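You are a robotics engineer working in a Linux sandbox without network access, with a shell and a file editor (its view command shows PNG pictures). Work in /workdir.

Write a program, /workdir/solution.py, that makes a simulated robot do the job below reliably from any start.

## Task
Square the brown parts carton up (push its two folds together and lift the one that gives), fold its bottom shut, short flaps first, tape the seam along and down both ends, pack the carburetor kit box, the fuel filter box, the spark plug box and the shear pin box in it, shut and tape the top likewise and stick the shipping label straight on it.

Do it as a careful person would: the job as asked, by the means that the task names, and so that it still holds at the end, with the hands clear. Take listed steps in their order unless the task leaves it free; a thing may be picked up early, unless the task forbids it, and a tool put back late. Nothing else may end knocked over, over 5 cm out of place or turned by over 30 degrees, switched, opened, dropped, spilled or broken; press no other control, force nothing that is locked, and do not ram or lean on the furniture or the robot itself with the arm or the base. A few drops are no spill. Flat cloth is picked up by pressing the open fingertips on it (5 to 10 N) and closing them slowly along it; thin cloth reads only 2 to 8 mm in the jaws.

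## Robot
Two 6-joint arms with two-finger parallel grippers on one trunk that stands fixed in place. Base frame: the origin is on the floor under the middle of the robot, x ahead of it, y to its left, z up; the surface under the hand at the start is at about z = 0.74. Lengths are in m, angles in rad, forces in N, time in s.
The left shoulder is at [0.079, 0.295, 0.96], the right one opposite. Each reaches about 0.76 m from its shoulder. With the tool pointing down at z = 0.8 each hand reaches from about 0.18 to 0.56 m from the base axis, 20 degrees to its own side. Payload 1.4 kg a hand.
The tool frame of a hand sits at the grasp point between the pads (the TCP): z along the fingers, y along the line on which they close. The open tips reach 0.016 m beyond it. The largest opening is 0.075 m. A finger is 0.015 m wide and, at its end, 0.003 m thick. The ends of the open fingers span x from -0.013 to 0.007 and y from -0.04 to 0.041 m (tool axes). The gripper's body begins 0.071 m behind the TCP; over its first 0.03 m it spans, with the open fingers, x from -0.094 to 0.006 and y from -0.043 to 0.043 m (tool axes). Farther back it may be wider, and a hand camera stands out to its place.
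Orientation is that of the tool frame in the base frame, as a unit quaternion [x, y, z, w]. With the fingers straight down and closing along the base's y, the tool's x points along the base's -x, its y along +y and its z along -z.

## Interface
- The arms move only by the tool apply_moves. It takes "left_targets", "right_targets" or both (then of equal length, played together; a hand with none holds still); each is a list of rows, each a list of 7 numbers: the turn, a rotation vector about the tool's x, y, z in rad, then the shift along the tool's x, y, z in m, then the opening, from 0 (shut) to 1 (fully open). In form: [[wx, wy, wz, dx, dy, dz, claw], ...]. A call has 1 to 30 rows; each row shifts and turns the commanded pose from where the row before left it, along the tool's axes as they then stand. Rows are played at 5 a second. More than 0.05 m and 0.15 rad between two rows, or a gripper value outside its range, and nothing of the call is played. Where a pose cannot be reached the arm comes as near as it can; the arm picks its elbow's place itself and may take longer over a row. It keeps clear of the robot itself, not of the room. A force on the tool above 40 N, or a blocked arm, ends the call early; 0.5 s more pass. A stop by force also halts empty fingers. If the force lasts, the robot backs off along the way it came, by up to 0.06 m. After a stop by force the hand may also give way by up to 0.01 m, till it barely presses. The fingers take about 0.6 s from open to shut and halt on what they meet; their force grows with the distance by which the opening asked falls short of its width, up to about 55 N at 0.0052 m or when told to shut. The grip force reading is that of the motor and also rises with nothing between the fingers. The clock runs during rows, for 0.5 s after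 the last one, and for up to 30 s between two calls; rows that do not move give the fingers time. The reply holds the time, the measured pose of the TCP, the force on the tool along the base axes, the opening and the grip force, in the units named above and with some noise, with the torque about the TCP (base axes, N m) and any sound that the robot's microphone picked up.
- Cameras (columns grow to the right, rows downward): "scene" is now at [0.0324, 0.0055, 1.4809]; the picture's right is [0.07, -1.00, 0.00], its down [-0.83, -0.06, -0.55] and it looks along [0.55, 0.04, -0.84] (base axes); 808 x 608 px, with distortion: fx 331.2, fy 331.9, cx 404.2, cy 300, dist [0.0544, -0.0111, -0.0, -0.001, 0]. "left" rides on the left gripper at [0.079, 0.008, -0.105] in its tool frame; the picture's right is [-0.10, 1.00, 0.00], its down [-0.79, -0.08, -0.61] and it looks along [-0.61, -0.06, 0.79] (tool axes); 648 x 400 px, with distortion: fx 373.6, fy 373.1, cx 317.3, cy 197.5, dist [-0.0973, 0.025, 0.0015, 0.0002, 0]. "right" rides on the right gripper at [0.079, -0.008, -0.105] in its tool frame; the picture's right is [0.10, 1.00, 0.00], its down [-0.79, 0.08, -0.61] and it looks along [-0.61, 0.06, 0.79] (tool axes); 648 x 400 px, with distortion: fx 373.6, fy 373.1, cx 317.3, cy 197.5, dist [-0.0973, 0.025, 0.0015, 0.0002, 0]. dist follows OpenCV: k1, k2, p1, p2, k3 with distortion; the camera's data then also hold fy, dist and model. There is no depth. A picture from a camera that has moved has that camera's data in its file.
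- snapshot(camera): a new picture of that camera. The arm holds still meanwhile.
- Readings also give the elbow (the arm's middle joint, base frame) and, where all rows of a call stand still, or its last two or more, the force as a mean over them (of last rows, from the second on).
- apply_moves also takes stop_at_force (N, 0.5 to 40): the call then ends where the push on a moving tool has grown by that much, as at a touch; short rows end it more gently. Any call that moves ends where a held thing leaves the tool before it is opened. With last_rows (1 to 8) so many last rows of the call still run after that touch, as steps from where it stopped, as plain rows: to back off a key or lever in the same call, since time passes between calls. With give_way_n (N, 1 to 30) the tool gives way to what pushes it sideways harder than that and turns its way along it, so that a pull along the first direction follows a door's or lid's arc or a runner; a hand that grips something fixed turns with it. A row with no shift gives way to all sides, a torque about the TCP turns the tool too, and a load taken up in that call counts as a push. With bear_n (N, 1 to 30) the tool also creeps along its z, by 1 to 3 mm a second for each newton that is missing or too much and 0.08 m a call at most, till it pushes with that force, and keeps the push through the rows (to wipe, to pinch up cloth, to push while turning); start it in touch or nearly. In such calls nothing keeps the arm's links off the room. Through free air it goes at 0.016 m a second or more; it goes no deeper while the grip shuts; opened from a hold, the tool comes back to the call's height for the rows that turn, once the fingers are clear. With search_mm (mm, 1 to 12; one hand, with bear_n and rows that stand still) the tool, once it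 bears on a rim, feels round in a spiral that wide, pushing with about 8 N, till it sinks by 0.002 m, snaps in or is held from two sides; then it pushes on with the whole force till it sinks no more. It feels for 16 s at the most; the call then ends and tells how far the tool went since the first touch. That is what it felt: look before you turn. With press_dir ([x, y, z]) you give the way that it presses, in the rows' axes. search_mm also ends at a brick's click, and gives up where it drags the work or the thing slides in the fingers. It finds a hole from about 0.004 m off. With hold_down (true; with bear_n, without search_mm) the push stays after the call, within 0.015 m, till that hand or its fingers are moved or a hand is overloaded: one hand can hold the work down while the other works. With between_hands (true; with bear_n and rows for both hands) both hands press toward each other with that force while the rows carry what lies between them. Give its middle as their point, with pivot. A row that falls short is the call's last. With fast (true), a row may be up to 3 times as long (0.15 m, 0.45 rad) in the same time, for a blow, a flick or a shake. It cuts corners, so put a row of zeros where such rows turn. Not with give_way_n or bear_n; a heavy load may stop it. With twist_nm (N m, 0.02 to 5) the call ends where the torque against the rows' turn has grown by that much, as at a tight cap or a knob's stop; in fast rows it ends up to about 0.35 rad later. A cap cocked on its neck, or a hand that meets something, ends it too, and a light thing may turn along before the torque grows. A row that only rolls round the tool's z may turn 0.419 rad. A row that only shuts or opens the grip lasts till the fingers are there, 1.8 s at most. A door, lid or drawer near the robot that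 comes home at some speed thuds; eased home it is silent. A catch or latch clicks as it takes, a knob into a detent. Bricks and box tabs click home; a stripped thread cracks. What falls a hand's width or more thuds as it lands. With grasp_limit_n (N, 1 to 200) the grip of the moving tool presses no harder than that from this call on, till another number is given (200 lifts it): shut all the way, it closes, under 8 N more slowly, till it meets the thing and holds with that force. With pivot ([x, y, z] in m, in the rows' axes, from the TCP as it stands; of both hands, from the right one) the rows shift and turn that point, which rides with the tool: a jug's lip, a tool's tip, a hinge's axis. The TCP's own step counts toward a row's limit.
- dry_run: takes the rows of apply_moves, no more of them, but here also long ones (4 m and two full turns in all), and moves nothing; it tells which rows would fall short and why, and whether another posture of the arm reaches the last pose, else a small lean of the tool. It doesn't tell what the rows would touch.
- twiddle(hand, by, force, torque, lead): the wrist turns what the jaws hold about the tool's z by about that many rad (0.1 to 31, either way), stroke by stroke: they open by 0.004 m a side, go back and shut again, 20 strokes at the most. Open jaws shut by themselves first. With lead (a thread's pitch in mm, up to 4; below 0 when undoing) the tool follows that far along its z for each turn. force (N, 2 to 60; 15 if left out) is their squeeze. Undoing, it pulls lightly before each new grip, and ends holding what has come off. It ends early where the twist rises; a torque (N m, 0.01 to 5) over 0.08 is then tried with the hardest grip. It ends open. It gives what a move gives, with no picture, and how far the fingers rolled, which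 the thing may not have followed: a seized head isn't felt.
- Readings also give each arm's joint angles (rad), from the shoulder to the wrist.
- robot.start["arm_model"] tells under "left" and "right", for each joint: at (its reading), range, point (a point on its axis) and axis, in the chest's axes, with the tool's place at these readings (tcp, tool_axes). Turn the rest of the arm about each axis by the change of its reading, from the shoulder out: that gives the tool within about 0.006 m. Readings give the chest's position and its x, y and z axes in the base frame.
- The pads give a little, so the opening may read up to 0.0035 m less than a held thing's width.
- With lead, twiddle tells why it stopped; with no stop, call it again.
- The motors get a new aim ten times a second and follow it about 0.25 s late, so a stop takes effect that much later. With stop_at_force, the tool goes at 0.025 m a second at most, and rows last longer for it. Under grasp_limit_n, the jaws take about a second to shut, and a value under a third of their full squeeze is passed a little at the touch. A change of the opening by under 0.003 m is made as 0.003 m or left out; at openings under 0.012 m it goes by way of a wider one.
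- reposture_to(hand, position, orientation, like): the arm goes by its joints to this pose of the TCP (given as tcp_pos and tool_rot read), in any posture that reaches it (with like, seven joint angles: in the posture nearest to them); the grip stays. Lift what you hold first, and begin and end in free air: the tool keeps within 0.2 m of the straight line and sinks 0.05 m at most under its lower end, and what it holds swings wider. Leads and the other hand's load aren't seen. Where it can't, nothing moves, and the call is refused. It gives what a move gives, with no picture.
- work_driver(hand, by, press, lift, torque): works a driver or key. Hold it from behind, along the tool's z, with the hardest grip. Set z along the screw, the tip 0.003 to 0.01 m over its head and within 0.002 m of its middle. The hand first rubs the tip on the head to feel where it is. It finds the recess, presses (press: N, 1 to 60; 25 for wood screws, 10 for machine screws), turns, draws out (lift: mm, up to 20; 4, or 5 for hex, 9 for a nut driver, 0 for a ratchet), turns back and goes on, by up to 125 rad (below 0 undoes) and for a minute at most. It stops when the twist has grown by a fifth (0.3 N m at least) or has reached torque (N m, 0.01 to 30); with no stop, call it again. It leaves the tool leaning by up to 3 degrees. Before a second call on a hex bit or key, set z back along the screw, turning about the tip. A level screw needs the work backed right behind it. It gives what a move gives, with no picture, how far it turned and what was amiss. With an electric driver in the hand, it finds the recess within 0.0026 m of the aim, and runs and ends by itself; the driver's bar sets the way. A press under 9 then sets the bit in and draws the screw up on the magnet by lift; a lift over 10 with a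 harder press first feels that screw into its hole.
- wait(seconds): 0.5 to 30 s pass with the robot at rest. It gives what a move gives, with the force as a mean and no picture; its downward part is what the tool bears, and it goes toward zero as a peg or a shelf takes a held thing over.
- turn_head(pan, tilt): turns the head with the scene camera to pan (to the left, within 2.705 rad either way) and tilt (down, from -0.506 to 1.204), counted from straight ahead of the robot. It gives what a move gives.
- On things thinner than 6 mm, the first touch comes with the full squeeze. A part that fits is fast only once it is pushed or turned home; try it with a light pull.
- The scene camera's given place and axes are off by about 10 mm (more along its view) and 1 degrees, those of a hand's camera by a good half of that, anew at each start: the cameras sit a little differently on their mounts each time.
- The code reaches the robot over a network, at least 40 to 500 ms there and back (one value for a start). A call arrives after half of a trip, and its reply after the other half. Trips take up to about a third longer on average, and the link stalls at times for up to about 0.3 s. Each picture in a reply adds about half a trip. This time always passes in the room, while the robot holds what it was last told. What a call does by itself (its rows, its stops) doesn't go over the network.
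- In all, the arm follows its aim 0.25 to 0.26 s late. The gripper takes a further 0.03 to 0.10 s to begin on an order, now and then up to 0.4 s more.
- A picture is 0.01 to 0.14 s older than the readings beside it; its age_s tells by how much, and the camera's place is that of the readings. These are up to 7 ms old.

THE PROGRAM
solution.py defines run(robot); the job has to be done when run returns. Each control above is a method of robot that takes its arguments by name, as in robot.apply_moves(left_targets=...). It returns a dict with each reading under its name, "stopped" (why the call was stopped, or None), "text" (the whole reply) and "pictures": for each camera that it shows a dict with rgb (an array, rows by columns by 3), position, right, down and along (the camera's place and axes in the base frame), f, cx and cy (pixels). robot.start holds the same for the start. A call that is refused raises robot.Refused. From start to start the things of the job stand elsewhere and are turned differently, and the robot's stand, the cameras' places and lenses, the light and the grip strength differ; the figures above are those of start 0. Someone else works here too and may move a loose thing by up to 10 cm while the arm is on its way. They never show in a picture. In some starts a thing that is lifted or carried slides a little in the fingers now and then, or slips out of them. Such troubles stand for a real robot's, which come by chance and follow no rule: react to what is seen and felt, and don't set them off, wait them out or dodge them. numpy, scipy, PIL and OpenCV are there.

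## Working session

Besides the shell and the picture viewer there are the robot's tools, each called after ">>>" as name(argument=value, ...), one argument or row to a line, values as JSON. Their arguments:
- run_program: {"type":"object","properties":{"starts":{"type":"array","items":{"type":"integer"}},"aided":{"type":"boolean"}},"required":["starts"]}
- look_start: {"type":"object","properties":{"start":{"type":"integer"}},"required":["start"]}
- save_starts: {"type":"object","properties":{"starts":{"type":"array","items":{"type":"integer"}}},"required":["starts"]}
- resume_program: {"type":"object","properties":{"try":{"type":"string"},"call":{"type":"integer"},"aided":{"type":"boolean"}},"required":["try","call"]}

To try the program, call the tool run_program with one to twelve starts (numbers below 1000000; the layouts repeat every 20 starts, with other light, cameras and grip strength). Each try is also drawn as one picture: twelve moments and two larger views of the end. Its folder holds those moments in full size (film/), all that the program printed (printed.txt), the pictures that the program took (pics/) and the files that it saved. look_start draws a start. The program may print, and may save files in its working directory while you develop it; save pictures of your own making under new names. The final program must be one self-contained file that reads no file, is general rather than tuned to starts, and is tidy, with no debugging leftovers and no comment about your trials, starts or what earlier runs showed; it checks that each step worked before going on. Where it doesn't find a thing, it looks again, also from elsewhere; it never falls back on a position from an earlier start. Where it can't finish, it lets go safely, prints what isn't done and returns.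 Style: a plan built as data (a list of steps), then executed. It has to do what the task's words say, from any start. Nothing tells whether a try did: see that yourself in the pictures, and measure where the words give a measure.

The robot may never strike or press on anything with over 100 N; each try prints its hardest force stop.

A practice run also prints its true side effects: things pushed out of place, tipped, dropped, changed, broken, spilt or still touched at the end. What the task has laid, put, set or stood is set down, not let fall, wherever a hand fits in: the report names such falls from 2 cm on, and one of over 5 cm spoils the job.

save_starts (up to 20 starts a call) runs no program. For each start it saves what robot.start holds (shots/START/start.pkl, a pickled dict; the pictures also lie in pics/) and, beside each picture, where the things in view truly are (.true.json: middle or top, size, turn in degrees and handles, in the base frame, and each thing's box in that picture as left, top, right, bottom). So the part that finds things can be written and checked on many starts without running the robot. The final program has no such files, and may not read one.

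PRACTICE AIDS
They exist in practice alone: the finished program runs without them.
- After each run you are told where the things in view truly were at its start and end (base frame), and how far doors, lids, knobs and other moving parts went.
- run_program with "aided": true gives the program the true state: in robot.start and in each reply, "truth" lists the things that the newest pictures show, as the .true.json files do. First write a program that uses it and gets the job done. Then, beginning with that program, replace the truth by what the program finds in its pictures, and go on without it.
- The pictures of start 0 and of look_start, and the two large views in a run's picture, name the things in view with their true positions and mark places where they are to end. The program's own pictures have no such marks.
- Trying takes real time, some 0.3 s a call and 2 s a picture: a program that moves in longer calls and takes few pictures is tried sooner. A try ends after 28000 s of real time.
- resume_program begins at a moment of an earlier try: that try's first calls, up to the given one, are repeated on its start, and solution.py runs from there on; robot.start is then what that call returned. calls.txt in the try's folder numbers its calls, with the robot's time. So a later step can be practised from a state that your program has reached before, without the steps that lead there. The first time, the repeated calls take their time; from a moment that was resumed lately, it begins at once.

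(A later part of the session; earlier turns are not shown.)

>>> run_program(
  starts=[26,86,46],
  aided=true,
)

```text
start 26: the program ran to its end; ended at 1029 s after 611 calls; force stops 0; side effects: none; picture: runs/110_start26/film.png
truly, at the start (base frame, m): carburetor kit box middle [0.629, 0.15, 0.757], turned 6.0 degrees; brown parts carton inside top [0.249, -0.147, 0.818], turned -104.0 degrees; fuel filter box middle [0.513, 0.075, 0.761], turned -151.0 degrees; spark plug box middle [0.345, 0.072, 0.753], turned -134.0 degrees; shear pin box middle [0.519, 0.231, 0.755], turned -135.0 degrees; shipping label middle [0.223, -0.471, 0.815], turned -147.0 degrees; brown parts carton left wall middle [0.302, -0.129, 0.748], turned to 2.0 degrees (shut 90.0, open 0.0); brown parts carton left bottom flap middle [0.218, -0.108, 0.748], turned to 0.0 degrees (shut 90.0, open 0.0); brown parts carton front bottom flap middle [0.207, -0.137, 0.742], turned to 0.0 degrees (shut 90.0, open 0.0); brown parts carton back wall middle [0.259, -0.304, 0.751], turned to 178.0 degrees (shut 90.0, open 0.0); brown parts carton left top flap middle [0.387, -0.151, 0.748], turned to 0.0 degrees (shut 90.0, open 0.0); brown parts carton front top flap middle [0.384, -0.181, 0.742], turned to 0.0 degrees (shut 90.0, open 0.0); brown parts carton back bottom flap middle [0.17, -0.282, 0.751], turned to 0.0 degrees (shut 90.0, open 0.0); brown parts carton back top flap middle [0.348, -0.326, 0.751], turned to 0.0 degrees (shut 90.0, open 0.0); label feeder middle [0.238, -0.493, 0.777], turned -147.0 degrees; carton leaflet middle [0.614, -0.409, 0.873], turned -137.0 degrees
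truly, at the end (base frame, m): brown parts carton middle [0.45, 0.044, 0.795], turned -29.0 degrees; carburetor kit box middle [0.453, 0.132, 0.757], turned -44.0 degrees; fuel filter box middle [0.673, 0.238, 0.761], turned 137.0 degrees; spark plug box middle [0.494, 0.209, 0.753], turned 136.0 degrees; shear pin box middle [0.57, 0.288, 0.755], turned -179.0 degrees; carton leaflet middle [0.614, -0.409, 0.873], turned -137.0 degrees
truly, parts that move: brown parts carton left wall turns from 90 (shut) to 0 (open) degrees: 2 at the start, 2 to 135 on the way, 87.5 at the end; brown parts carton left bottom flap turns from 90 (shut) to 0 (open) degrees: 0 at the start, 0 to 152.7 on the way, 89.9 at the end; brown parts carton front bottom flap turns from 90 (shut) to 0 (open) degrees: 0 at the start, -3.4 to 90.4 on the way, 90.2 at the end; brown parts carton back wall turns from 90 (shut) to 0 (open) degrees: 178 at the start, 45 to 178 on the way, 92.5 at the end; brown parts carton left top flap turns from 90 (shut) to 0 (open) degrees: 0 at the start, -78.3 to 4.3 on the way, -44 at the end; brown parts carton front top flap turns from 90 (shut) to 0 (open) degrees: 0 at the start, -5.8 to 3.3 on the way, 1.3 at the end; brown parts carton back bottom flap turns from 90 (shut) to 0 (open) degrees: 0 at the start, -76 to 90.3 on the way, 90.2 at the end; brown parts carton back top flap turns from 90 (shut) to 0 (open) degrees: 0 at the start, -1 to 12.4 on the way, 1.3 at the end

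start 86: the program ran to its end; ended at 1997 s after 1197 calls; force stops 0; side effects: none; picture: runs/110_start86/film.png
truly, at the start (base frame, m): carburetor kit box middle [0.629, 0.15, 0.757], turned 6.0 degrees; brown parts carton inside top [0.249, -0.147, 0.818], turned -104.0 degrees; fuel filter box middle [0.513, 0.075, 0.761], turned -151.0 degrees; spark plug box middle [0.345, 0.072, 0.753], turned -134.0 degrees; shear pin box middle [0.519, 0.231, 0.755], turned -135.0 degrees; shipping label middle [0.223, -0.471, 0.815], turned -147.0 degrees; brown parts carton front top flap middle [0.384, -0.181, 0.742], turned to 0.0 degrees (shut 90.0, open 0.0); brown parts carton left top flap middle [0.387, -0.151, 0.748], turned to 0.0 degrees (shut 90.0, open 0.0); brown parts carton back top flap middle [0.348, -0.326, 0.751], turned to 0.0 degrees (shut 90.0, open 0.0); brown parts carton left wall middle [0.302, -0.129, 0.748], turned to 2.0 degrees (shut 90.0, open 0.0); brown parts carton back wall middle [0.259, -0.304, 0.751], turned to 178.0 degrees (shut 90.0, open 0.0); brown parts carton left bottom flap middle [0.218, -0.108, 0.748], turned to 0.0 degrees (shut 90.0, open 0.0); brown parts carton front bottom flap middle [0.207, -0.137, 0.742], turned to 0.0 degrees (shut 90.0, open 0.0); brown parts carton back bottom flap middle [0.17, -0.282, 0.751], turned to 0.0 degrees (shut 90.0, open 0.0); carton leaflet middle [0.614, -0.409, 0.873], turned -137.0 degrees; label feeder middle [0.238, -0.493, 0.777], turned -147.0 degrees
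truly, at the end (base frame, m): brown parts carton middle [0.422, 0.083, 0.795], turned 11.0 degrees; carburetor kit box middle [0.39, 0.03, 0.764], turned 15.0 degrees; fuel filter box middle [0.4, -0.036, 0.768], turned -169.0 degrees; spark plug box middle [0.495, -0.018, 0.76], turned -170.0 degrees; shear pin box middle [0.484, 0.046, 0.762], turned -169.0 degrees; carton leaflet middle [0.614, -0.409, 0.873], turned -137.0 degrees
truly, parts that move: brown parts carton front top flap turns from 90 (shut) to 0 (open) degrees: 0 at the start, -2.7 to 90.3 on the way, 90.3 at the end; brown parts carton left top flap turns from 90 (shut) to 0 (open) degrees: 0 at the start, -68.7 to 135.3 on the way, 90 at the end; brown parts carton back top flap turns from 90 (shut) to 0 (open) degrees: 0 at the start, -1 to 90.3 on the way, 90.2 at the end; brown parts carton left wall turns from 90 (shut) to 0 (open) degrees: 2 at the start, 2 to 135 on the way, 87.4 at the end; brown parts carton back wall turns from 90 (shut) to 0 (open) degrees: 178 at the start, 45 to 178 on the way, 92.6 at the end; brown parts carton left bottom flap turns from 90 (shut) to 0 (open) degrees: 0 at the start, 0 to 148.6 on the way, 89.7 at the end; brown parts carton front bottom flap turns from 90 (shut) to 0 (open) degrees: 0 at the start, 0 to 90.3 on the way, 90 at the end; brown parts carton back bottom flap turns from 90 (shut) to 0 (open) degrees: 0 at the start, -80.5 to 90.3 on the way, 90 at the end

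start 46: the program ran to its end; ended at 1726 s after 987 calls; force stops 0; side effects: none; picture: runs/110_start46/film.png
truly, at the start (base frame, m): carburetor kit box middle [0.629, 0.15, 0.757], turned 6.0 degrees; brown parts carton inside top [0.249, -0.147, 0.818], turned -104.0 degrees; fuel filter box middle [0.513, 0.075, 0.761], turned -151.0 degrees; spark plug box middle [0.345, 0.072, 0.753], turned -134.0 degrees; shear pin box middle [0.519, 0.231, 0.755], turned -135.0 degrees; shipping label middle [0.223, -0.471, 0.815], turned -147.0 degrees; brown parts carton back top flap middle [0.348, -0.326, 0.751], turned to 0.0 degrees (shut 90.0, open 0.0); brown parts carton back wall middle [0.259, -0.304, 0.751], turned to 178.0 degrees (shut 90.0, open 0.0); brown parts carton front top flap middle [0.384, -0.181, 0.742], turned to 0.0 degrees (shut 90.0, open 0.0); brown parts carton left top flap middle [0.387, -0.151, 0.748], turned to 0.0 degrees (shut 90.0, open 0.0); brown parts carton left wall middle [0.302, -0.129, 0.748], turned to 2.0 degrees (shut 90.0, open 0.0); brown parts carton back bottom flap middle [0.17, -0.282, 0.751], turned to 0.0 degrees (shut 90.0, open 0.0); brown parts carton front bottom flap middle [0.207, -0.137, 0.742], turned to 0.0 degrees (shut 90.0, open 0.0); brown parts carton left bottom flap middle [0.218, -0.108, 0.748], turned to 0.0 degrees (shut 90.0, open 0.0); label feeder middle [0.238, -0.493, 0.777], turned -147.0 degrees; carton leaflet middle [0.614, -0.409, 0.873], turned -137.0 degrees
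truly, at the end (base frame, m): brown parts carton middle [0.428, 0.081, 0.795], turned 10.0 degrees; carburetor kit box middle [0.386, 0.027, 0.764], turned 12.0 degrees; fuel filter box middle [0.397, -0.039, 0.768], turned -171.0 degrees; spark plug box middle [0.49, -0.024, 0.76], turned -170.0 degrees; shear pin box middle [0.483, 0.043, 0.762], turned -170.0 degrees; carton leaflet middle [0.614, -0.409, 0.873], turned -137.0 degrees
truly, parts that move: brown parts carton back top flap turns from 90 (shut) to 0 (open) degrees: 0 at the start, -1.4 to 90.3 on the way, 90.3 at the end; brown parts carton back wall turns from 90 (shut) to 0 (open) degrees: 178 at the start, 45 to 178 on the way, 92.4 at the end; brown parts carton front top flap turns from 90 (shut) to 0 (open) degrees: 0 at the start, -2.2 to 90.3 on the way, 90.3 at the end; brown parts carton left top flap turns from 90 (shut) to 0 (open) degrees: 0 at the start, -79 to 135.2 on the way, 90 at the end; brown parts carton left wall turns from 90 (shut) to 0 (open) degrees: 2 at the start, 2 to 135 on the way, 87.6 at the end; brown parts carton back bottom flap turns from 90 (shut) to 0 (open) degrees: 0 at the start, -65.3 to 90.3 on the way, 90 at the end; brown parts carton front bottom flap turns from 90 (shut) to 0 (open) degrees: 0 at the start, 0 to 90.3 on the way, 90 at the end; brown parts carton left bottom flap turns from 90 (shut) to 0 (open) degrees: 0 at the start, 0 to 150.6 on the way, 89.8 at the end
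```

```bash
cd /workdir; dev/st 110 200; awk '/^== 16/{c++} c>=1' runs/110_start26/log.txt | cut -c1-220 | head -90
```

```text
110_start26 #331 9 'the tape gun is not where it was') @see_gun:1813<grip_gun:1823<take_gun:2053
    #356 9 'the tape gun is not where it was') @see_gun:1813<grip_gun:1823<take_gun:2053
    #571 18 'the carburetor kit box is not where it was') @see_box:2257<grip_box:2274<move_box:2335<pack:2393
    #582 18 'the carburetor kit box is not where it was') @see_box:2257<grip_box:2274<move_box:2335<pack:2393
    #593 18 'the carburetor kit box is not where it was') @see_box:2257<grip_box:2274<move_box:2335<pack:2393
    #604 18 'the carburetor kit box is not where it was') @see_box:2257<grip_box:2274<move_box:2335<pack:2393
    END FAIL 18 t 1029 real 1106
110_start46 #79 1 'the shear pin box is not where it was') @see_box:2257<grip_box:2276<move_box:2335<clear_work_area:234
    #943 31 'the right hand falls short of its goal') @creep:664<pinch_label:2493
    #955 31 'the right hand falls short of its goal') @creep:664<pinch_label:2493
    #967 31 'the right hand falls short of its goal') @creep:664<pinch_label:2493
    #979 31 'the right hand falls short of its goal') @creep:664<pinch_label:2493
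    END FAIL 31 t 1726 real 1868
110_start86 #126 1 'the spark plug box is not where it was') @see_box:2257<grip_box:2276<move_box:2335<clear_work_area:234
    #164 1 'the spark plug box is not where it was') @see_box:2257<grip_box:2276<move_box:2335<clear_work_area:234
    #944 26 'the tape does not run in one piece down the near end') @near_end:2048<tape:2064
    #985 25 '(stopped in row 9 (right hand): the held thing left the tool; the commanded pose is now the measured one)') @grip_gun:1833<take_gun:2053
    END done t 1996 real 2264
== 16 bring it back for packing (call 506, t 851)
#507 look scene | C[397,58,795]y1t90
    carton [400,-27] 1.1 332m [-2.4,6.8,22.8,0.2] 99 (err [-1,-8] 0 true 1,1,1,0)
#508 L 391,102,792 e0,0,3 o27   | C[401,-18,795]y1t90 bbf90 fbf90 lw88 rbf90
#509 R 399,-158,791 e4,-2,4 o10   | C[401,-18,795]y1t90 bbf90 fbf90 lw88 rbf90
#510 L 393,101,772 e2,0,4 o19 R 398,-159,771 e3,-2,4 o19   | C[401,-18,795]y1t90 bbf90 fbf90 lw88 rbf90
#511 L 389,89,772 e-9,29,-9 o74 R 398,-144,773 e2,-26,-5 o74   | C[402,-18,795]y1t90 bbf90 fbf90 lw88 rbf90
#512 look scene | C[402,-18,795]y1t90 bbf90 fbf90 lw88 rbf90
    span 157m
#513 L 384,90,779 e-13,30,-21 o74 R 394,-144,779 e-1,-27,-18 o74   | C[398,-18,801]y1t90 bbf90 fbf90 lw88 rbf90
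    span 158m
#514 L 417,87,786 e-1,33,-10 o74 R 375,-147,784 e-10,-29,-18 o74   | C[405,-22,807]y-11t90 bbf90 btf2 fbf90 ftf2 lw88 rbf90
    span 160m
#515 L 451,76,787 e13,34,-6 o74 R 354,-144,784 e-21,-31,-25 o74   | C[411,-26,807]y-25t91 bbf90 btf3 fbf90 ftf3 lw88 rbf90
#516 look scene | C[411,-26,807]y-25t91 bbf90 btf3 fbf90 ftf3 lw88 rbf90
    lag [-1,0,6] [1,-3,0]
#517 L 454,73,774 e16,33,6 o74 R 355,-147,770 e-20,-30,-14 o74   | C[414,-29,796]y-25t90 bbf90 fbf90 ftf3 lw88 rbf90
#518 L 459,76,770 e-2,-1,2 o12 R 347,-157,765 e1,-1,-2 o10   | C[414,-30,795]y-26t90 bbf90 fbf90 lw88 rbf90
#519 L 456,78,779 e-5,1,-8 o10 R 344,-158,783 e-2,-2,-5 o10   | C[414,-30,795]y-26t90 bbf90 fbf90 lw88 rbf90
#520 L 261,503,1030 e2,3,-1 o75   | C[414,-30,795]y-26t90 bbf90 fbf90 lw88 rbf90
#521 R 263,-501,1025 e3,-1,-5 o75   | C[444,41,795]y-26t90
#522 look scene | C[444,41,795]y-26t90
    carton [412,-43] -26.5 1.5 [-0.9,6.9,3.0,2.2] 99 (err [-1,-13] -1 true 1,1,2,2)
#523 wait   | C[444,41,795]y-26t90
== 17 spread the near top flap (call 523, t 885)
#524 look scene | C[444,41,795]y-26t90
    carton [412,-43] -26.3 1.2 [-0.6,6.9,2.7,2.3] 99 (err [-2,-13] 0 true 1,1,2,2)
#525 L 344,-8,957 e-3,3,2 o75   | C[414,-30,795]y-26t90 bbf90 fbf90 lbf90 lw88
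#526 R 508,-94,970 e1,-3,3 o60   | C[414,-30,795]y-26t90 lbf90 lw88 rbf90
#527 L 346,-11,898 e-2,-1,6 o75 R 510,-92,896 e2,-1,7 o60   | C[414,-30,795]y-26t90 lbf90 lw88 rbf90
#528 R 510,-92,895 e2,-1,6 o3   | C[422,-26,795]y-30t90 lbf90 lw88 rbf90
#529 L 322,2,891 e14,-9,2 o75   | C[420,-25,795]y-29t90 lbf90 ltf-13 lw88 rbf90
    felt [-8.4] [46] ((4 0)) [0,0,0]
#530 L 312,7,890 e23,-15,2 o75 R 507,-92,894 e-18,15,6 o3   | C[418,-24,795]y-29t90 lbf90 ltf-20 lw88 rbf90
    felt [6.2] [45] ((4 2)) [0,0,0]
#531 L 308,10,891 e30,-19,7 o75 R 506,-91,894 e-20,14,5 o3   | C[417,-24,795]y-29t90 lbf90 ltf-23 lw88 rbf90
    felt [11.5] [46] ((4 5)) [134,246,0]
#532 L 305,10,891 e31,-20,8 o75 R 506,-91,894 e-22,14,3 o3   | C[416,-24,795]y-29t90 lbf90 ltf-26 lw88 rbf90
    felt [15.0] [47] ((4 7)) [417,405,0]
#533 L 297,15,890 e32,-21,11 o75 R 505,-91,894 e-30,16,0 o3   | C[416,-24,795]y-29t90 lbf90 ltf-36 lw88 rbf90
    felt [26.2] [50] ((5 8)) [677,532,0]
#534 L 278,25,879 e21,-16,8 o75 R 505,-91,893 e-30,14,-1 o3   | C[416,-24,795]y-29t90 lbf90 ltf-59 lw88 rbf90
    felt [52.4] [55] ((5 7)) [1039,673,0]
#535 L 268,32,861 e14,-12,7 o75 R 506,-91,894 e-20,8,2 o3   | C[416,-24,795]y-29t90 lbf90 ltf-78 lw88 rbf90
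    felt [74.1] [57] ((5 0)) [1.4,0.8,0.0]
#536 wait   | C[416,-24,795]y-29t90 lbf90 ltf-78 lw88 rbf90
#537 look scene | C[416,-24,795]y-29t90 bbf90 ltf-78 lw88 rbf90
#538 L 315,6,951 e-2,1,-5 o75 R 505,-90,894 e0,1,1 o3   | C[416,-24,796]y-29t90 bbf90 ltf-44 lw88 rbf90
#539 R 506,-90,895 e1,1,1 o60   | C[416,-24,795]y-29t90 bbf90 ltf-44 lw88 rbf90
#540 R 506,-89,960 e-1,1,-7 o60   | C[416,-24,795]y-29t90 bbf90 ltf-44 lw88 rbf90
#541 L 260,505,1030 e0,4,0 o75   | C[416,-24,795]y-29t90 bbf90 ltf-44 lw88 rbf90
#542 R 263,-500,1031 e3,0,0 o75   | C[450,44,795]y-29t90
#543 look scene | C[450,44,795]y-29t90
    carton [411,-37] -29.2 2.2 [-42.1,2.8,2.3,2.6] 99 (err [-5,-12] 0 true -44,0,1,1)
#544 wait   | C[450,44,795]y-29t90
== 18 pack the carburetor kit box (call 544, t 925)
#545 look scene | C[450,44,795]y-29t90
    carton [411,-37] -29.3 1.9 [-43.3,4.1,1.9,2.8] 99 (err [-4,-13] 0 true -44,0,1,1)
#546 look scene | C[450,44,795]y-29t90
    find carburetor kit box ([624,133,740] 5.6 96 100)
    move carburetor kit box (0 30 [450,125,740] -45)
#547 L 569,129,826 e-4,2,3 o75   | C[450,44,795]y-29t90 bbf90 fbf90 lbf90 lw88 rbf90
#548 wait   | C[450,44,795]y-29t90 bbf90 fbf90 lbf90 lw88 rbf90
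#549 look left | C[450,44,795]y-29t90 bbf90 fbf90 lbf90 lw88 rbf90
    box [5,4,0] -125m (91 100) ([0,-14] -1)
#550 L 607,135,793 e-3,1,5 o75   | C[450,44,795]y-29t90 bbf90 fbf90 lbf90 lw88 rbf90
#551 wait   | C[450,44,795]y-29t90 bbf90 fbf90 lbf90 lw88 rbf90
#552 look left | C[450,44,795]y-29t90 bbf90 fbf90 lbf90 lw88 rbf90
    box [3,1,0] 620m (89 100) ([0,-13] 0)
#553 L 609,136,790 e-3,0,5 o75   | C[450,44,795]y-29t90 bbf90 fbf90 lbf90 lw88 rbf90
    miss [3,0,-6]
#554 L 613,137,780 e-4,1,5 o75   | C[450,44,795]y-29t90 bbf90 fbf90 lbf90 lw88 rbf90
    miss [2,-1,-3]
#555 L 621,136,771 e-3,0,6 o75   | C[450,44,795]y-29t90 bbf90 fbf90 lbf90 lw88 rbf90
    miss [0,0,-3]
#556 L 623,137,761 e-4,1,4 o75   | C[450,44,795]y-29t90 bbf90 fbf90 lbf90 lw88 rbf90
    miss [2,0,0]
#557 L 628,137,758 e-3,0,5 o75   | C[450,44,795]y-29t90 bbf90 fbf90 lbf90 lw88 rbf90
    miss [-1,0,-2]
#558 L 631,137,757 e0,0,6 o53   | C[450,44,795]y-29t90 bbf90 fbf90 lbf90 lw88 rbf90
#559 L 619,140,790 e-8,2,-15 o53   | C[450,44,795]y-29t90 bbf90 fbf90 lbf90 lw88 rbf90
#560 L 446,130,801 e-4,4,-5 o53   | C[450,44,795]y-29t90 bbf90 fbf90 lbf90 ltf-44 lw88 rbf90
#561 L 448,127,784 e-2,2,3 o53   | C[416,-24,795]y-29t90 bbf90 fbf90 lbf90 ltf-44 lw88 rbf90
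    miss [2,-2,-3]
#562 L 450,126,770 e-1,2,3 o53   | C[416,-24,795]y-29t90 bbf90 fbf90 lbf90 ltf-44 lw88 rbf90
    miss [0,-1,-2]
#563 L 450,126,761 e-1,2,4 o53   | C[416,-24,795]y-29t90 bbf90 fbf90 lbf90 ltf-44 lw88 rbf90
    miss [0,-1,-1]
#564 L 455,124,760 e3,1,10 o53   | C[416,-24,795]y-29t90 bbf90 fbf90 lbf90 ltf-44 lw88 rbf90
    miss [-5,1,-7]
```

View /workdir/runs/110_start26/film.png

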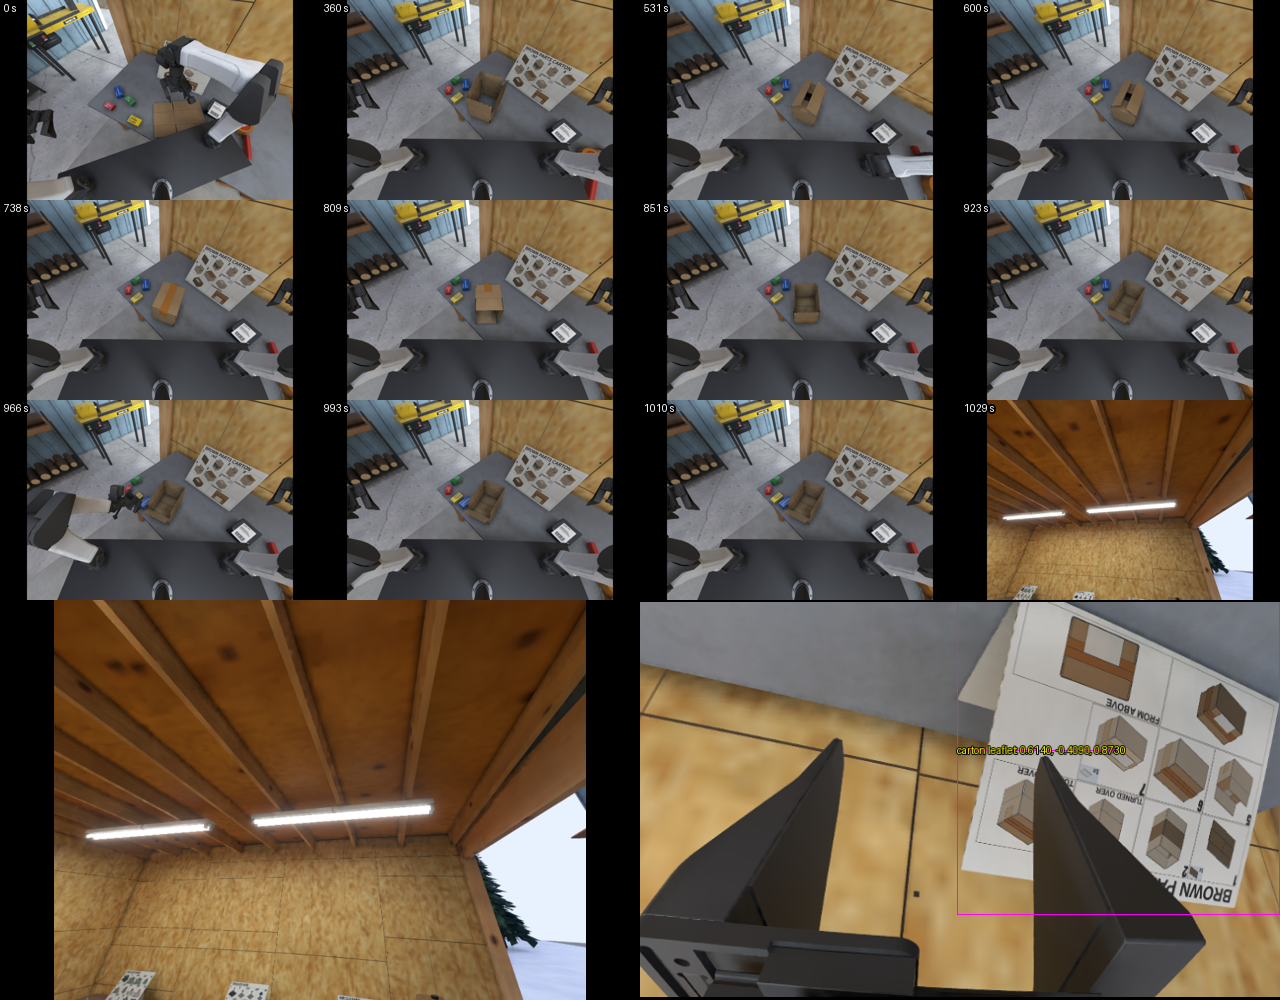

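```bash
cd /workdir; awk '/^#565/{c++} c>=1' runs/110_start26/log.txt | cut -c1-160 | head -42; echo; awk '/^== 8 /{c++} c>=1' runs/110_start26/log.txt | grep -v "miss\|felt" | cut -c1-130 | head -75
```

```text
#565 L 452,124,756 e1,2,5 o75   | C[416,-24,795]y-29t90 bbf90 fbf90 lbf90 ltf-44 lw88 rbf90
#566 L 447,127,830 e-3,2,-6 o75   | C[450,44,795]y-29t90 bbf90 fbf90 lbf90 ltf-44 lw88 rbf90
#567 L 260,502,1025 e0,2,-4 o75   | C[450,44,795]y-29t90
#568 look scene | C[450,44,795]y-29t90
    find carburetor kit box ([452,118,740] 133.9 92 79)
    move carburetor kit box (0 45 [450,125,740] -45)
#569 L 407,169,814 e1,2,4 o75   | C[416,-24,795]y-29t90 bbf90 fbf90 lbf90 ltf-44 lw88 rbf90
#570 wait   | C[416,-24,795]y-29t90 bbf90 fbf90 lbf90 ltf-44 lw88 rbf90
#571 look left | C[416,-24,795]y-29t90 bbf90 fbf90 lbf90 ltf-44 lw88 rbf90
    box [0,0,0] 0m None ([-1,-14] -2)
  print: Trying to pack the carburetor kit box: the carburetor kit box is not where it was.
TROUBLE 18 Trouble('the carburetor kit box is not where it was')
  @ see_box:2257 < grip_box:2274 < move_box:2335 < pack:2393 < carry_out:2690
#572 look scene | C[416,-24,795]y-29t90 bbf90 fbf90 lbf90 ltf-44 lw88 rbf90
#573 L 404,170,890 e-3,2,-4 o75   | C[450,44,795]y-29t90 bbf90 fbf90 lbf90 ltf-44 lw88
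#574 R 261,-499,1108 e0,1,-2 o75   | C[416,-24,795]y-29t90 bbf90 fbf90 lbf90 ltf-44 lw88
#575 L 259,500,1027 e-1,0,-3 o75   | C[450,44,795]y-29t90
#576 R 261,-500,1030 e1,0,0 o75   | C[450,44,795]y-29t90
#577 wait   | C[450,44,795]y-29t90
== 18 pack the carburetor kit box (call 577, t 975)
#578 look scene | C[450,44,795]y-29t90
    carton [410,-37] -29.2 1.5 [-42.2,3.3,2.7,2.4] 99 (err [-5,-12] 0 true -44,0,1,1)
#579 look scene | C[450,44,795]y-29t90
    find carburetor kit box ([452,118,740] 134.0 91 79)
    move carburetor kit box (0 45 [450,125,740] -45)
#580 L 406,167,813 e1,1,3 o75   | C[416,-24,795]y-29t90 bbf90 fbf90 lbf90 ltf-44 lw88 rbf90
#581 wait   | C[416,-24,795]y-29t90 bbf90 fbf90 lbf90 ltf-44 lw88 rbf90
#582 look left | C[416,-24,795]y-29t90 bbf90 fbf90 lbf90 ltf-44 lw88 rbf90
    box [0,0,0] 0m None ([-1,-14] -2)
  print: Trying to pack the carburetor kit box: the carburetor kit box is not where it was.
TROUBLE 18 Trouble('the carburetor kit box is not where it was')
  @ see_box:2257 < grip_box:2274 < move_box:2335 < pack:2393 < carry_out:2690
#583 look scene | C[416,-24,795]y-29t90 bbf90 fbf90 lbf90 ltf-44 lw88 rbf90
#584 L 402,170,888 e-4,2,-5 o75   | C[450,44,795]y-29t90 bbf90 fbf90 lbf90 ltf-44 lw88
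#585 R 261,-499,1109 e1,1,-1 o75   | C[416,-24,795]y-29t90 bbf90 fbf90 lbf90 ltf-44 lw88
#586 L 259,501,1025 e-1,0,-5 o75   | C[450,44,795]y-29t90
#587 R 260,-501,1029 e1,0,-1 o75   | C[450,44,795]y-29t90
#588 wait   | C[450,44,795]y-29t90
== 18 pack the carburetor kit box (call 588, t 993)
#589 look scene | C[450,44,795]y-29t90
    carton [411,-37] -29.1 1.6 [-42.9,3.7,2.8,2.7] 99 (err [-5,-13] 0 true -44,0,1,1)
#590 look scene | C[450,44,795]y-29t90

== 8 turn the tape gun round for the bottom (call 288, t 474)
#289 look scene | C[400,-38,869]y159t90 bbf53
    find tape gun None
#290 turn_head   | C[400,-38,869]y159t90 bbf53
#291 look scene | C[400,-38,869]y159t90 bbf53
    find tape gun None
#292 turn_head   | C[400,-38,869]y159t90 bbf53
#293 look scene | C[400,-38,869]y159t90 bbf53
    find tape gun None
#294 turn_head   | C[400,-38,869]y159t90 bbf53
#295 R 568,-4,1140 e-2,-3,-1 o75   | C[400,-38,869]y159t90 bbf53 fbf50 lbf92 lw87 rbf89
#296 look scene | C[400,-38,869]y159t90 bbf53 fbf50 lbf92 lw87 rbf89
#297 R 263,-502,1029 e3,-2,0 o75   | C[400,-38,869]y159t90 bbf53
    find tape gun ([-28,-530,769] -38.3 88 98)
#298 turn_head   | C[400,-38,869]y159t90 bbf53
#299 look scene | C[400,-38,869]y159t90 bbf53
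    find tape gun None
#300 turn_head   | C[400,-38,869]y159t90 bbf53
#301 look scene | C[400,-38,869]y159t90 bbf53
    find tape gun None
#302 turn_head   | C[400,-38,869]y159t90 bbf53
#303 look scene | C[400,-38,869]y159t90 bbf53
    find tape gun None
#304 turn_head   | C[400,-38,869]y159t90 bbf53
#305 R 568,-3,1139 e-2,-3,-2 o75   | C[400,-38,869]y159t90 bbf53 fbf50 lbf92 lw87 rbf89
#306 look scene | C[400,-38,869]y159t90 bbf53 fbf50 lbf92 lw87 rbf89
#307 R 263,-503,1030 e3,-2,0 o75   | C[400,-38,869]y159t90 bbf53
    find tape gun ([-28,-529,769] -38.3 88 98)
#308 turn_head   | C[400,-38,869]y159t90 bbf53
#309 R -26,-532,819 e2,-2,2 o75   | C[431,32,869]y159t90
#310 wait   | C[431,32,869]y159t90
#311 look right | C[431,32,869]y159t90
    gun seen [-10,-13,0] 2.6 90 0
#312 R -41,-537,780 e2,-3,3 o75   | C[431,32,869]y159t90
#313 R -42,-536,749 e2,-3,2 o75   | C[431,32,869]y159t90
#314 R -42,-535,749 e2,-2,2 o22   | C[431,32,869]y159t90
#315 look right | C[431,32,869]y159t90
#316 R -38,-535,852 e1,6,-10 o22   | C[431,32,869]y159t90
    gun [1,6,-101]
#317 R 104,-628,858 e3,10,-7 o22   | C[431,32,869]y159t90
#318 R 97,-635,802 e-4,4,2 o22   | C[431,32,869]y159t90
#319 R 99,-636,766 e-6,-4,19 o22   | C[431,32,869]y159t90
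#320 R 104,-636,748 e-2,-3,3 o60   | C[431,32,869]y159t90
#321 R 102,-632,850 e2,3,-5 o60   | C[431,32,869]y159t90
#322 R 260,-503,1025 e0,-3,-5 o75   | C[400,-38,869]y159t90 bbf53
#323 wait   | C[400,-38,869]y159t90 bbf53
== 9 take the tape gun for the bottom (call 323, t 540)
#324 look scene | C[400,-38,869]y159t90 bbf53
    carton [398,-51] -22.0 -2.2 [94.3,98.7,50.2,53.6] 96 (err [-2,-13] -1 true 89,92,50,53)
#325 look scene | C[400,-38,869]y159t90 bbf53
    find tape gun None
#326 turn_head   | C[400,-38,869]y159t90 bbf53
#327 look scene | C[400,-38,869]y159t90 bbf53
    find tape gun ([-4,-776,769] 91.3 79 43)
#328 turn_head   | C[400,-38,869]y159t90 bbf53
#329 R -4,-732,840 e1,-1,3 o75   | C[431,32,869]y159t90
#330 wait   | C[431,32,869]y159t90
#331 look right | C[431,32,869]y159t90
    gun seen [10,1,0] -3.8 0 0
  print: Trying to take the tape gun for the bottom: the tape gun is not where it was.
TROUBLE 9 Trouble('the tape gun is not where it was')
  @ see_gun:1813 < grip_gun:1823 < take_gun:2053 < carry_out:2690
#332 look scene | C[431,32,869]y159t90
#333 L 258,498,1108 e-1,-1,-1 o75   | C[431,32,869]y159t90
#334 R -3,-734,913 e1,-2,-5 o75   | C[431,32,869]y159t90
#335 L 259,500,1029 e-1,0,0 o75   | C[431,32,869]y159t90
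#336 R 259,-503,1029 e0,-3,-1 o75   | C[400,-38,869]y159t90 bbf53
#337 wait   | C[400,-38,869]y159t90 bbf53
== 8 turn the tape gun round for the bottom (call 337, t 558)
#338 look scene | C[400,-38,869]y159t90 bbf53
    find tape gun None
#339 turn_head   | C[400,-38,869]y159t90 bbf53
#340 look scene | C[400,-38,869]y159t90 bbf53
    find tape gun None
#341 turn_head   | C[400,-38,869]y159t90 bbf53
```

```bash
cd /workdir; cat src/66_tape.py | sed -n 1,135p
```

```text
# ---------------------------------------------------------------------------------------------
# The tape gun
# ---------------------------------------------------------------------------------------------

@dataclass
class GunGrip:
    """A grip on the gun's handle: the fingertips' place and the hand's axes, in the gun's axes."""
    tip: np.ndarray
    turn: np.ndarray

    def own(self, point):
        """A point of the gun in the tool frame."""
        return (point - self.tip) @ self.turn + TIP

    def goal(self, roller, axes, grip=0, **more):
        return Goal(roller, axes @ self.turn, grip, at=self.own(Gun.ROLLER), **more)

    def lying(self, gun, rise=0., grip=0, **more):
        return self.goal(gun.point(Gun.ROLLER + Z * rise), spin(Z, gun.bearing), grip, **more)

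    def ease(self, arm, gun, blocks=()):
        return min(arm.comfort(self.lying(gun, rise, 1), blocks) for rise in (0, .07))

    def load(self):
        balls = np.r_[ball_row(-.05 * X, .05 * X, .016, 5), ball_row(vec(.18, -.02, 0), Gun.ROLLER, .024, 3),
                      [[*(Gun.ROLL + .03 * level(angle)), .028] for angle in range(0, 360, 60)]]
        return Load(np.c_[self.own(balls[:, :3]), balls[:, 3]], Gun.WEIGHT, self.own(Gun.BALANCE))


# The gun can be reached as it lies only with the first grip, and can tape only with the second.
TURNING_GRIP = GunGrip(vec(0, 0, -.022), tool(0, 0))
TAPING_GRIP = GunGrip(vec(.046, 0, -.022), tool(0, 8, 180))


def see_gun(body, gun):
    """Correct the gun's place by the right hand's camera."""
    body.wait(.5)
    seen = replace(gun)
    fit = seen.refine(body.look(body.right))
    note('gun seen', (seen.place - gun.place) @ spin(Z, gun.bearing), float(seen.bearing - gun.bearing), round(fit.cover * 100), round(fit.spill * 100))  #DEV
    if fit.cover - fit.spill < .65 or size(seen.place - gun.place) > .045 or abs(seen.bearing - gun.bearing) > 15:
        raise Trouble('the tape gun is not where it was')
    gun.place, gun.bearing = seen.place, seen.bearing


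def grip_gun(job, hold):
    """Take the gun by its handle and lift it off the table."""
    body, gun, right = job.body, job.gun, job.body.right
    job.find(gun)
    sighted = replace(gun)
    job.travel(right, hold.lying(gun, .07, 1))
    see_gun(body, gun)
    body.go(right, hold.lying(gun, .055, 1), hold.lying(gun, .03, 1))
    body.go(right, hold.lying(gun, 0, 1), step=.012)
    body.set_grip(right, 0, grasp_limit_n=200)
    if not .015 < right.opening < .027:
        raise Trouble('the handle of the tape gun is not between the fingers')
    body.look(right)  #DEV
    right.load, right.put_back = hold.load(), partial(lay_gun, job, hold, replace(gun))
    if job.gun_home is None:
        job.gun_home, job.gun_sighted = replace(gun), sighted
    body.go(right, hold.lying(gun, .01), hold.lying(gun, .045), right.ease(hold.lying(gun, .11)), step=.015)
    note('gun', DEV.gun_error(right, hold))  #DEV


def lay_gun(job, hold, spot):
    """Lay the gun down at a spot and take the hand away."""
    body, right = job.body, job.body.right
    body.travel(right, hold.lying(spot, .11), job.blocks(job.gun))
    body.go(right, hold.lying(spot, .045), step=.015)
    body.go(right, hold.lying(spot, .01), hold.lying(spot, -.002, bearing_load=False), step=.008)
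    here = right.here()
    body.release(right, .8)
    job.gun.place, job.gun.bearing = spot.place, spot.bearing
    body.go(right, here.shifted(Z * .02), right.ease(here.shifted(Z * .09)))
    job.park(right)


def turning_spot(job):
    """A free spot near its own where the gun, turned crosswise, can be taken with either grip."""
    home, right = job.gun_home, job.body.right
    blocks = job.blocks(job.gun) + [upright(job.poses['working'][0], 0, .3, .36, .01)]
    spots = []
    for ahead in np.arange(-.14, .03, .02):
        for aside in np.arange(-.16, .05, .02):
            for bearing in home.bearing + np.arange(-150, -70, 10):
                roll = home.point(Gun.ROLL + vec(ahead, aside, 0))
                spots.append(Gun(roll - spin(Z, bearing) @ Gun.ROLL, bearing))

    def merit(spot):
        room = min(job.table.inset(np.array([spot.place, spot.middle])) - .02,
                   *(spot.block().floor_gap(block) for block in blocks))
        if room < 0:
            return room - 1
        reach = min(hold.ease(right, spot, blocks) for hold in (TURNING_GRIP, TAPING_GRIP))
        return min(reach, 10 * room, .3) - .3 * size(spot.middle - home.middle)

    return max(spots, key=merit)


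def turn_gun(job):
    """Lay the gun so that it can be taken for taping, unless it lies so already."""
    job.find(job.gun)
    if job.gun_spot and TAPING_GRIP.ease(job.body.right, job.gun) > 0:
        return
    grip_gun(job, TURNING_GRIP)
    job.gun_spot = job.gun_spot or turning_spot(job)
    lay_gun(job, TURNING_GRIP, job.gun_spot)


def return_gun(job):
    grip_gun(job, TURNING_GRIP)
    lay_gun(job, TURNING_GRIP, job.gun_home)
    job.find(job.gun)
    now, before = job.gun, job.gun_sighted
    if size(now.block().middle - before.block().middle) > .032 or abs(now.bearing - before.bearing) > 15:
        raise Trouble('the tape gun is not back in its place')


class Taping:
    """One run of the gun's roller: up the far end, along the seam and down the near end.

    The roller's place is counted along, across and up from the middle of the carton's upper face.
    `lean` is how far the handle leans toward the robot. Tape is heard to rip off the roll wherever
    it takes, and to snap where it is cut.
    """
    END, RADIUS = Carton.LENGTH / 2 + Carton.BOARD, .013
    WALL, START, FINISH = END + RADIUS, -.049, -.053

    def __init__(self, job):
        self.job, self.body, self.carton = job, job.body, job.carton
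        self.bias = vec(0, -.004, -.016)    # what the roller's place reads too much
        self.trim = NOTHING                 # added to the commands, to make up for the joints' friction
        self.hold = None                    # the left hand's goal
        self.rips = self.snaps = 0
```

```bash
cd /workdir; awk '/^== 31 /{c++} c==1' runs/110_start46/log.txt | cut -c1-110; awk '/^== 31 /{c++} c==1' runs/110_start86/log.txt | cut -c1-110; sed -n 1,100p src/72_label.py; grep -n "def creep" -A32 src/40_body.py
```

```text
== 31 take the label (call 938, t 1658)
#939 look scene | C[428,81,795]y10t90
    find shipping label ([217,-470,815] -56.9 97 98)
#940 R 165,-428,890 e-1,1,0 o34   | C[428,81,795]y10t90 lw88
#941 wait   | C[428,81,795]y10t90 lw88
#942 look right | C[428,81,795]y10t90 lw88
    label -20 32 [-10,-5,-5] -251m 97
    label first 3m 56m
#943 R 164,-428,876 e-8,1,52 o34  right hand out of reach, approached as far as the arm can: row 3 (row 3: the
    GAP r body-2
  print: Trying to take the label: the right hand falls short of its goal.
TROUBLE 31 Trouble('the right hand falls short of its goal')
  @ play:606 < move:633 < go:636 < creep:664 < pinch_label:2493
#944 look scene | C[428,81,795]y10t90 lw88
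#945 L 263,496,1103 e0,-2,-2 o75   | C[428,81,795]y10t90 lw88
#946 R 170,-428,948 e0,0,-3 o34   | C[428,81,795]y10t90
#947 reposture_to   | C[428,81,795]y10t90
#948 L 259,498,1030 e-1,-2,0 o75   | C[428,81,795]y10t90
#949 R 257,-498,1029 e-2,1,-1 o75   | C[428,81,795]y10t90
#950 wait   | C[428,81,795]y10t90
== 31 take the label (call 1143, t 1898)
#1144 look scene | C[423,83,795]y11t90
    find shipping label ([216,-477,815] -57.6 97 97)
#1145 R 166,-434,891 e0,1,1 o35   | C[423,83,795]y11t90
#1146 wait   | C[423,83,795]y11t90
#1147 look right | C[423,83,795]y11t90
    label -20 32 [-1,-4,-6] 1.4 98
    label first 3m 140m
#1148 R 187,-434,820 e1,1,1 o35   | C[440,8,795]y11t90 lw87
    miss [0,-1,-1]
#1149 R 190,-438,810 e2,1,0 o35   | C[440,8,795]y11t90 lw87
    miss [-1,-1,1]
#1150 R 189,-442,811 e-1,2,0 o35   | C[440,8,795]y11t90 lw87
    miss [2,-1,0]
#1151 look right | C[440,8,795]y11t90 lw87
#1152 R 191,-450,835 e2,-6,22 o0   | C[440,8,795]y11t90 lw87
#1153 look right | C[440,8,795]y11t90 lw87
#1154 R 195,-452,907 e-2,-1,-1 o0   | C[423,83,795]y11t90
#1155 look right | C[423,83,795]y11t90
    left behind 0 (true [-309,-419,15] -68 64 )
#1156 R 197,-449,958 e2,0,-1 o0   | C[423,83,795]y11t90
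    GAP r body-1
#1157 wait   | C[423,83,795]y11t90
== 32 lay the label on the carton (call 1157, t 1915)
#1158 look scene | C[423,83,795]y11t90
#1159 R 402,20,978 e1,-3,7 o0   | C[440,8,795]y11t90 bbf90 btf90 fbf90 ftf90 ltf90 lw87 rbf90 rtf90
#1160 R 404,24,926 e2,0,10 o0   | C[440,8,795]y11t90 bbf90 btf90 fbf90 ftf90 ltf90 lw87 rbf90 rtf90
#1161 wait   | C[440,8,795]y11t90 bbf90 btf90 fbf90 ftf90 ltf90 lw87 rbf90 rtf90
#1162 look scene | C[440,8,795]y11t90 bbf90 btf90 fbf90 ftf90 ltf90 lw87 rbf90 rtf90
    held [-21.7,13.7] [8,2] 99 87 (true [14,30,57] 2 23 )
#1163 R 395,22,922 e1,-3,7 o0   | C[440,8,795]y11t90 bbf90 btf90 fbf90 ftf90 ltf90 lw87 rbf90 rtf90
#1164 wait   | C[440,8,795]y11t90 bbf90 btf90 fbf90 ftf90 ltf90 lw87 rbf90 rtf90
#1165 look scene | C[440,8,795]y11t90 bbf90 btf90 fbf90 ftf90 ltf90 lw87 rbf90 rtf90
    held [-21.8,13.3] [7,2] 99 87 (true [5,29,53] 0 23 )
#1166 R 392,21,911 e-1,-4,3 o0   | C[440,8,795]y11t90 bbf90 btf90 fbf90 ftf90 ltf90 lw87 rbf90 rtf90
    miss [2,5,-3]
#1167 R 393,27,909 e-2,-1,9 o0   | C[440,8,795]y11t90 bbf90 btf90 fbf90 ftf90 ltf90 lw87 rbf90 rtf90
    miss [1,-2,-9]
#1168 R 389,27,892 e-2,1,11 o0   | C[440,8,795]y11t90 bbf90 btf90 fbf90 ftf90 ltf90 lw87 rbf90 rtf90
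    miss [1,-2,-6]
#1169 R 385,26,870 e-1,2,11 o0   | C[440,8,795]y11t90 bbf90 btf90 fbf90 ftf90 ltf90 lw87 rbf90 rtf90
#1170 look scene | C[440,8,795]y11t90 bbf90 btf90 fbf90 ftf90 rbf90 rtf90
#1171 L 469,40,903 e1,4,1 o27   | C[440,8,795]y11t90 bbf90 btf90 fbf90 ftf90 rbf90 rtf90
#1172 L 465,40,855 e18,-11,31 o27   | C[440,8,795]y11t90 bbf90 btf90 fbf90 ftf90 rbf90 rtf90
#1173 R 348,18,869 e2,1,0 o10   | C[440,8,795]y11t90 bbf90 btf90 fbf90 ftf90 rbf90 rtf90
#1174 look right | C[440,8,795]y11t90 btf90 fbf90 ftf90 lbf90 ltf90 lw87 rbf90 rtf90
#1175 R 365,-41,913 e0,-1,2 o10   | C[440,8,795]y11t90 bbf90 btf90 fbf90 ftf90 ltf90 lw87 rbf90 rtf90
#1176 L 470,39,883 e2,2,-7 o27   | C[440,8,795]y11t90 bbf90 btf90 fbf90 ftf90 ltf90 lw87 rbf90 rtf90
#1177 R 264,-504,1027 e4,-4,-2 o75   | C[440,8,795]y11t90 bbf90 btf90 fbf90 ftf90 ltf90 lw87 rbf90 rtf90
    laid (true [-4,33,-3] 1 0 )
#1178 wait   | C[440,8,795]y11t90 bbf90 btf90 fbf90 ftf90 ltf90 lw87 rbf90 rtf90
== 33 press the label on (call 1178, t 1947)
#1179 L 481,36,901 e2,-1,10 o56   | C[440,8,795]y11t90 bbf90 btf90 fbf90 ftf90 ltf90 lw87 rbf90 rtf90
#1180 L 476,40,857 e-2,2,-8 o56   | C[440,8,795]y11t90 bbf90 btf90 fbf90 ftf90 ltf90 lw87 rbf90 rtf90
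#1181 L 460,37,857 e-1,2,-8 o56   | C[440,8,795]y11t90 bbf90 btf90 fbf90 ftf90 ltf90 lw87 rbf90 rtf90
#1182 L 441,33,856 e-1,1,-8 o56   | C[440,8,795]y11t90 bbf90 btf90 fbf90 ftf90 lbf90 ltf90 lw87 rtf90
#1183 L 420,32,854 e-4,3,-10 o56   | C[440,8,795]y11t90 bbf90 btf90 fbf90 ftf90 lbf90 ltf90 lw87 rtf90
#1184 L 406,26,857 e0,1,-8 o56   | C[440,8,795]y11t90 bbf90 btf90 fbf90 ftf90 lbf90 ltf90 lw87 rtf90
#1185 L 387,24,858 e-1,2,-6 o56   | C[440,8,795]y11t90 bbf90 btf90 fbf90 ftf90 lbf90 ltf90 lw87 rbf90 rtf90
#1186 L 386,24,857 e-2,2,-8 o19   | C[440,8,795]y11t90 bbf90 btf90 fbf90 ftf90 lbf90 ltf90 lw87 rbf90 rtf90
#1187 L 402,24,857 e-3,0,-8 o19   | C[440,8,795]y11t90 bbf90 btf90 fbf90 ftf90 lbf90 ltf90 lw87 rtf90
#1188 L 421,30,858 e-3,1,-6 o19   | C[440,8,795]y11t90 bbf90 btf90 fbf90 ftf90 lbf90 ltf90 lw87 rtf90
#1189 L 441,30,858 e-2,-1,-7 o19   | C[440,8,795]y11t90 bbf90 btf90 fbf90 ftf90 lbf90 ltf90 lw87 rtf90
#1190 L 458,34,855 e-2,0,-9 o19   | C[440,8,795]y11t90 bbf90 btf90 fbf90 ftf90 ltf90 lw87 rbf90 rtf90
#1191 L 477,37,857 e-1,-1,-7 o19   | C[440,8,795]y11t90 bbf90 btf90 fbf90 ftf90 ltf90 lw87 rbf90 rtf90
#1192 L 478,38,893 e-1,0,-7 o19   | C[440,8,795]y11t90 bbf90 btf90 fbf90 ftf90 ltf90 lw87 rbf90 rtf90
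#1193 L 265,504,1026 e4,3,-4 o75   | C[422,83,795]y11t90
#1194 look scene | C[422,83,795]y11t90
    carton [438,0] 10.5 1.9 [89.4,90.0,97.4,95.3] 98 (err [-2,-9] -1 true 90,90,90,90)
    stuck 4m 32m 416m 97 (true [-4,33,-3] 1 0 )
#1195 wait   | C[422,83,795]y11t90
#1196 look scene | C[422,83,795]y11t90
#1197 turn_head   | C[422,83,795]y11t90
END done t 1996 real 2264
# ---------------------------------------------------------------------------------------------
# The label
# ---------------------------------------------------------------------------------------------

LABEL_ASIDE = .031      # the label goes on the left half of the top, as the leaflet shows


@dataclass
class LabelGrip:
    """A pinch on the label's end: the hand's bearing against the label, and the fingertips' place."""
    skew: float
    depth: float = .014
    aside: float = 0.
    droop: float = 14.

    def goal(self, place, bearing, pitch, gap=0.):
        """The label's pinched end, pitched down, has its centre line at this place."""
        axes = spin(Z, bearing) @ spin(Y, pitch)
        return Goal(place + axes[:, 1] * self.aside, axes @ tool(self.skew, 90, -90), gap / WIDEST)

    def shape(self, tip, turn):
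        """The strips of the label, as it hangs from the fingers."""
        axes = turn @ tool(self.skew, 90, -90).T
        free, side = Label.LENGTH - self.depth, axes[:, 1] * Label.WIDTH / 2
        steps = [-self.depth * X, *(spin(Y, share * self.droop) @ X * free / 3 for share in (.6, 1, 1.15))]
        line = tip - axes[:, 1] * self.aside + np.r_[[steps[0], NOTHING], np.cumsum(steps[1:], 0)] @ axes.T
        return [np.array([a - side, a + side, b + side, b - side]) for a, b in zip(line, line[1:])]


def at_label(label, skew, tilt, along, up, gap=0.):
    """The hand with its fingertips so far in from the label's free edge, and so far above it."""
    tip = label.place + level(label.bearing) * (along - Label.LENGTH / 2) + Z * up
    return LabelGrip(skew).goal(tip, label.bearing, 90 - tilt, gap)


def label_approach(job):
    """The bearing against the label and the tilt with which the right hand reaches its end best."""
    blocks = [block.grown(-.008) for block in job.blocks(job.label)[:-1]]

    def merit(way):
        ease = min(job.body.right.comfort(at_label(job.label, *way, along, up, .034), blocks)
                   for along, up in ((.02, 0), (-.01, 0), (.026, .1)))
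        return min(ease, .2) - .003 * abs(way[0]) - .002 * abs(way[1] - 50)

    return max(((skew, tilt) for skew in (0, -10, -20, 10, 20) for tilt in (32, 40, 50, 60, 70)), key=merit)


def pinch_label(job, skew, tilt):
    """Pinch the label's overhanging end by its faces."""
    body, label, right = job.body, job.label, job.body.right

    def hand(along, up):
        return at_label(label, skew, tilt, along, up, .034)

    def ease(goal):
        return min(.14, right.comfort(goal))

    views = [hand(along, up).shifted(level(label.bearing - 90) * .02) for along, up in ((-.03, .043), (-.015, .06), (-.005, .075))]
    job.travel(right, max(views, key=ease))
    body.wait(.5)
    seen = replace(label)
    fit = seen.refine(body.look(right), by_size=True)
    note('label', skew, tilt, seen.place - label.place, seen.bearing - label.bearing, round(fit.quality * 100))  #DEV
    if fit.quality < .8 or size(seen.place - label.place) > .035:
        raise Trouble('the label is not where it was')
    label.place = seen.place
    first = max((-.022, -.012, -.004, .003), key=lambda along: ease(hand(along, .01)))
    note('label first', first, ease(hand(first, .01)))  #DEV
    body.creep(right, hand(first, .01), *[hand(along, .002) for along in (-.012, -.004, .003, .008, .012) if along > first])
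    body.look(right)  #DEV
    job.label_grip = LabelGrip(skew)
    try:
        body.set_grip(right, 0, grasp_limit_n=200)
    except Trouble:
        if right.opening > .004:        # else the label has only jerked the hand as it turned into the fingers' plane
            raise
    body.look(right)  #DEV


def take_label(job):
    """Peel the label off its feeder, unless it has left it already."""
    body, label, right = job.body, job.label, job.body.right
    if label.laid or (job.label_grip and not label.find(body.look())):
        return
    job.find(label)
    skew, tilt = label_approach(job)
    pinch_label(job, skew, tilt)
    body.go(right, *[at_label(label, skew, tilt, along, up) for along, up in (
        (.017, .02), (.018, .035), (.022, .06), (.022, .1))], step=.008)
    left_behind = replace(label, height=label.place[2]).refine(body.look(right))
    note('left behind', round(left_behind.quality * 100), DEV.label(job) if job.carton else '')  #DEV
    if left_behind.quality > .88:
        job.label_grip = None
        raise Trouble('the label is still on its feeder')
    body.go(right, right.ease(at_label(label, skew, 65, .02, .15)))
    body.reset_aim(right)


def return_label(job):
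    """Lay a label that could not be stuck on back on its feeder."""
122:    def creep(self, arm, *goals):
123-        """Go from goal to goal and make up for the joints' friction; returns what that adds."""
124-        trim = NOTHING
125-        for goal in goals:
126-            self.go(arm, goal.shifted(trim), step=.01)
127-            miss = goal.place - arm.point(goal.at)
128-            trim = (trim + .5 * miss).clip(-.012, .012)
129-            note('miss', miss)  #DEV
130-        return trim
131-
132-
133-def as_rows(track):
134-    return [[*map(float, to_rotvec(old_turn.T @ turn)), *map(float, (point - old_point) @ old_turn), float(grip)]
135-            for (old_point, old_turn, _), (point, turn, grip) in zip(track, track[1:])]
136-
137-
138-def clearance(balls, other, blocks):
139-    """How far an arm is from the table, the robot, the other arm and the blocks."""
140-    return min((balls[:, 2] - balls[:, 3]).min() - TABLE, body_gap(balls) + .015, ball_gap(balls, other) - .015,
141-               *(block.gap(balls) for block in blocks), 1)
142-
143-
144-def find_route(arm, start, end, other, blocks):
145-    """Joints to ask for, from start to end, so that the arm keeps clear, or as clear as at the two ends."""
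146-    def room(q):
147-        return clearance(arm.balls(2 * q - arm.asked(q)), other, blocks)
148-
149-    ends = [(q, room(q)) for q in (start, end)]
150-
151-    def shortfall(route):
152-        worst = 0
153-        for a, b in zip(route, route[1:]):
154-            for q in np.linspace(a, b, 3 + int(np.abs(b - a).max() / .08))[1:]:
```

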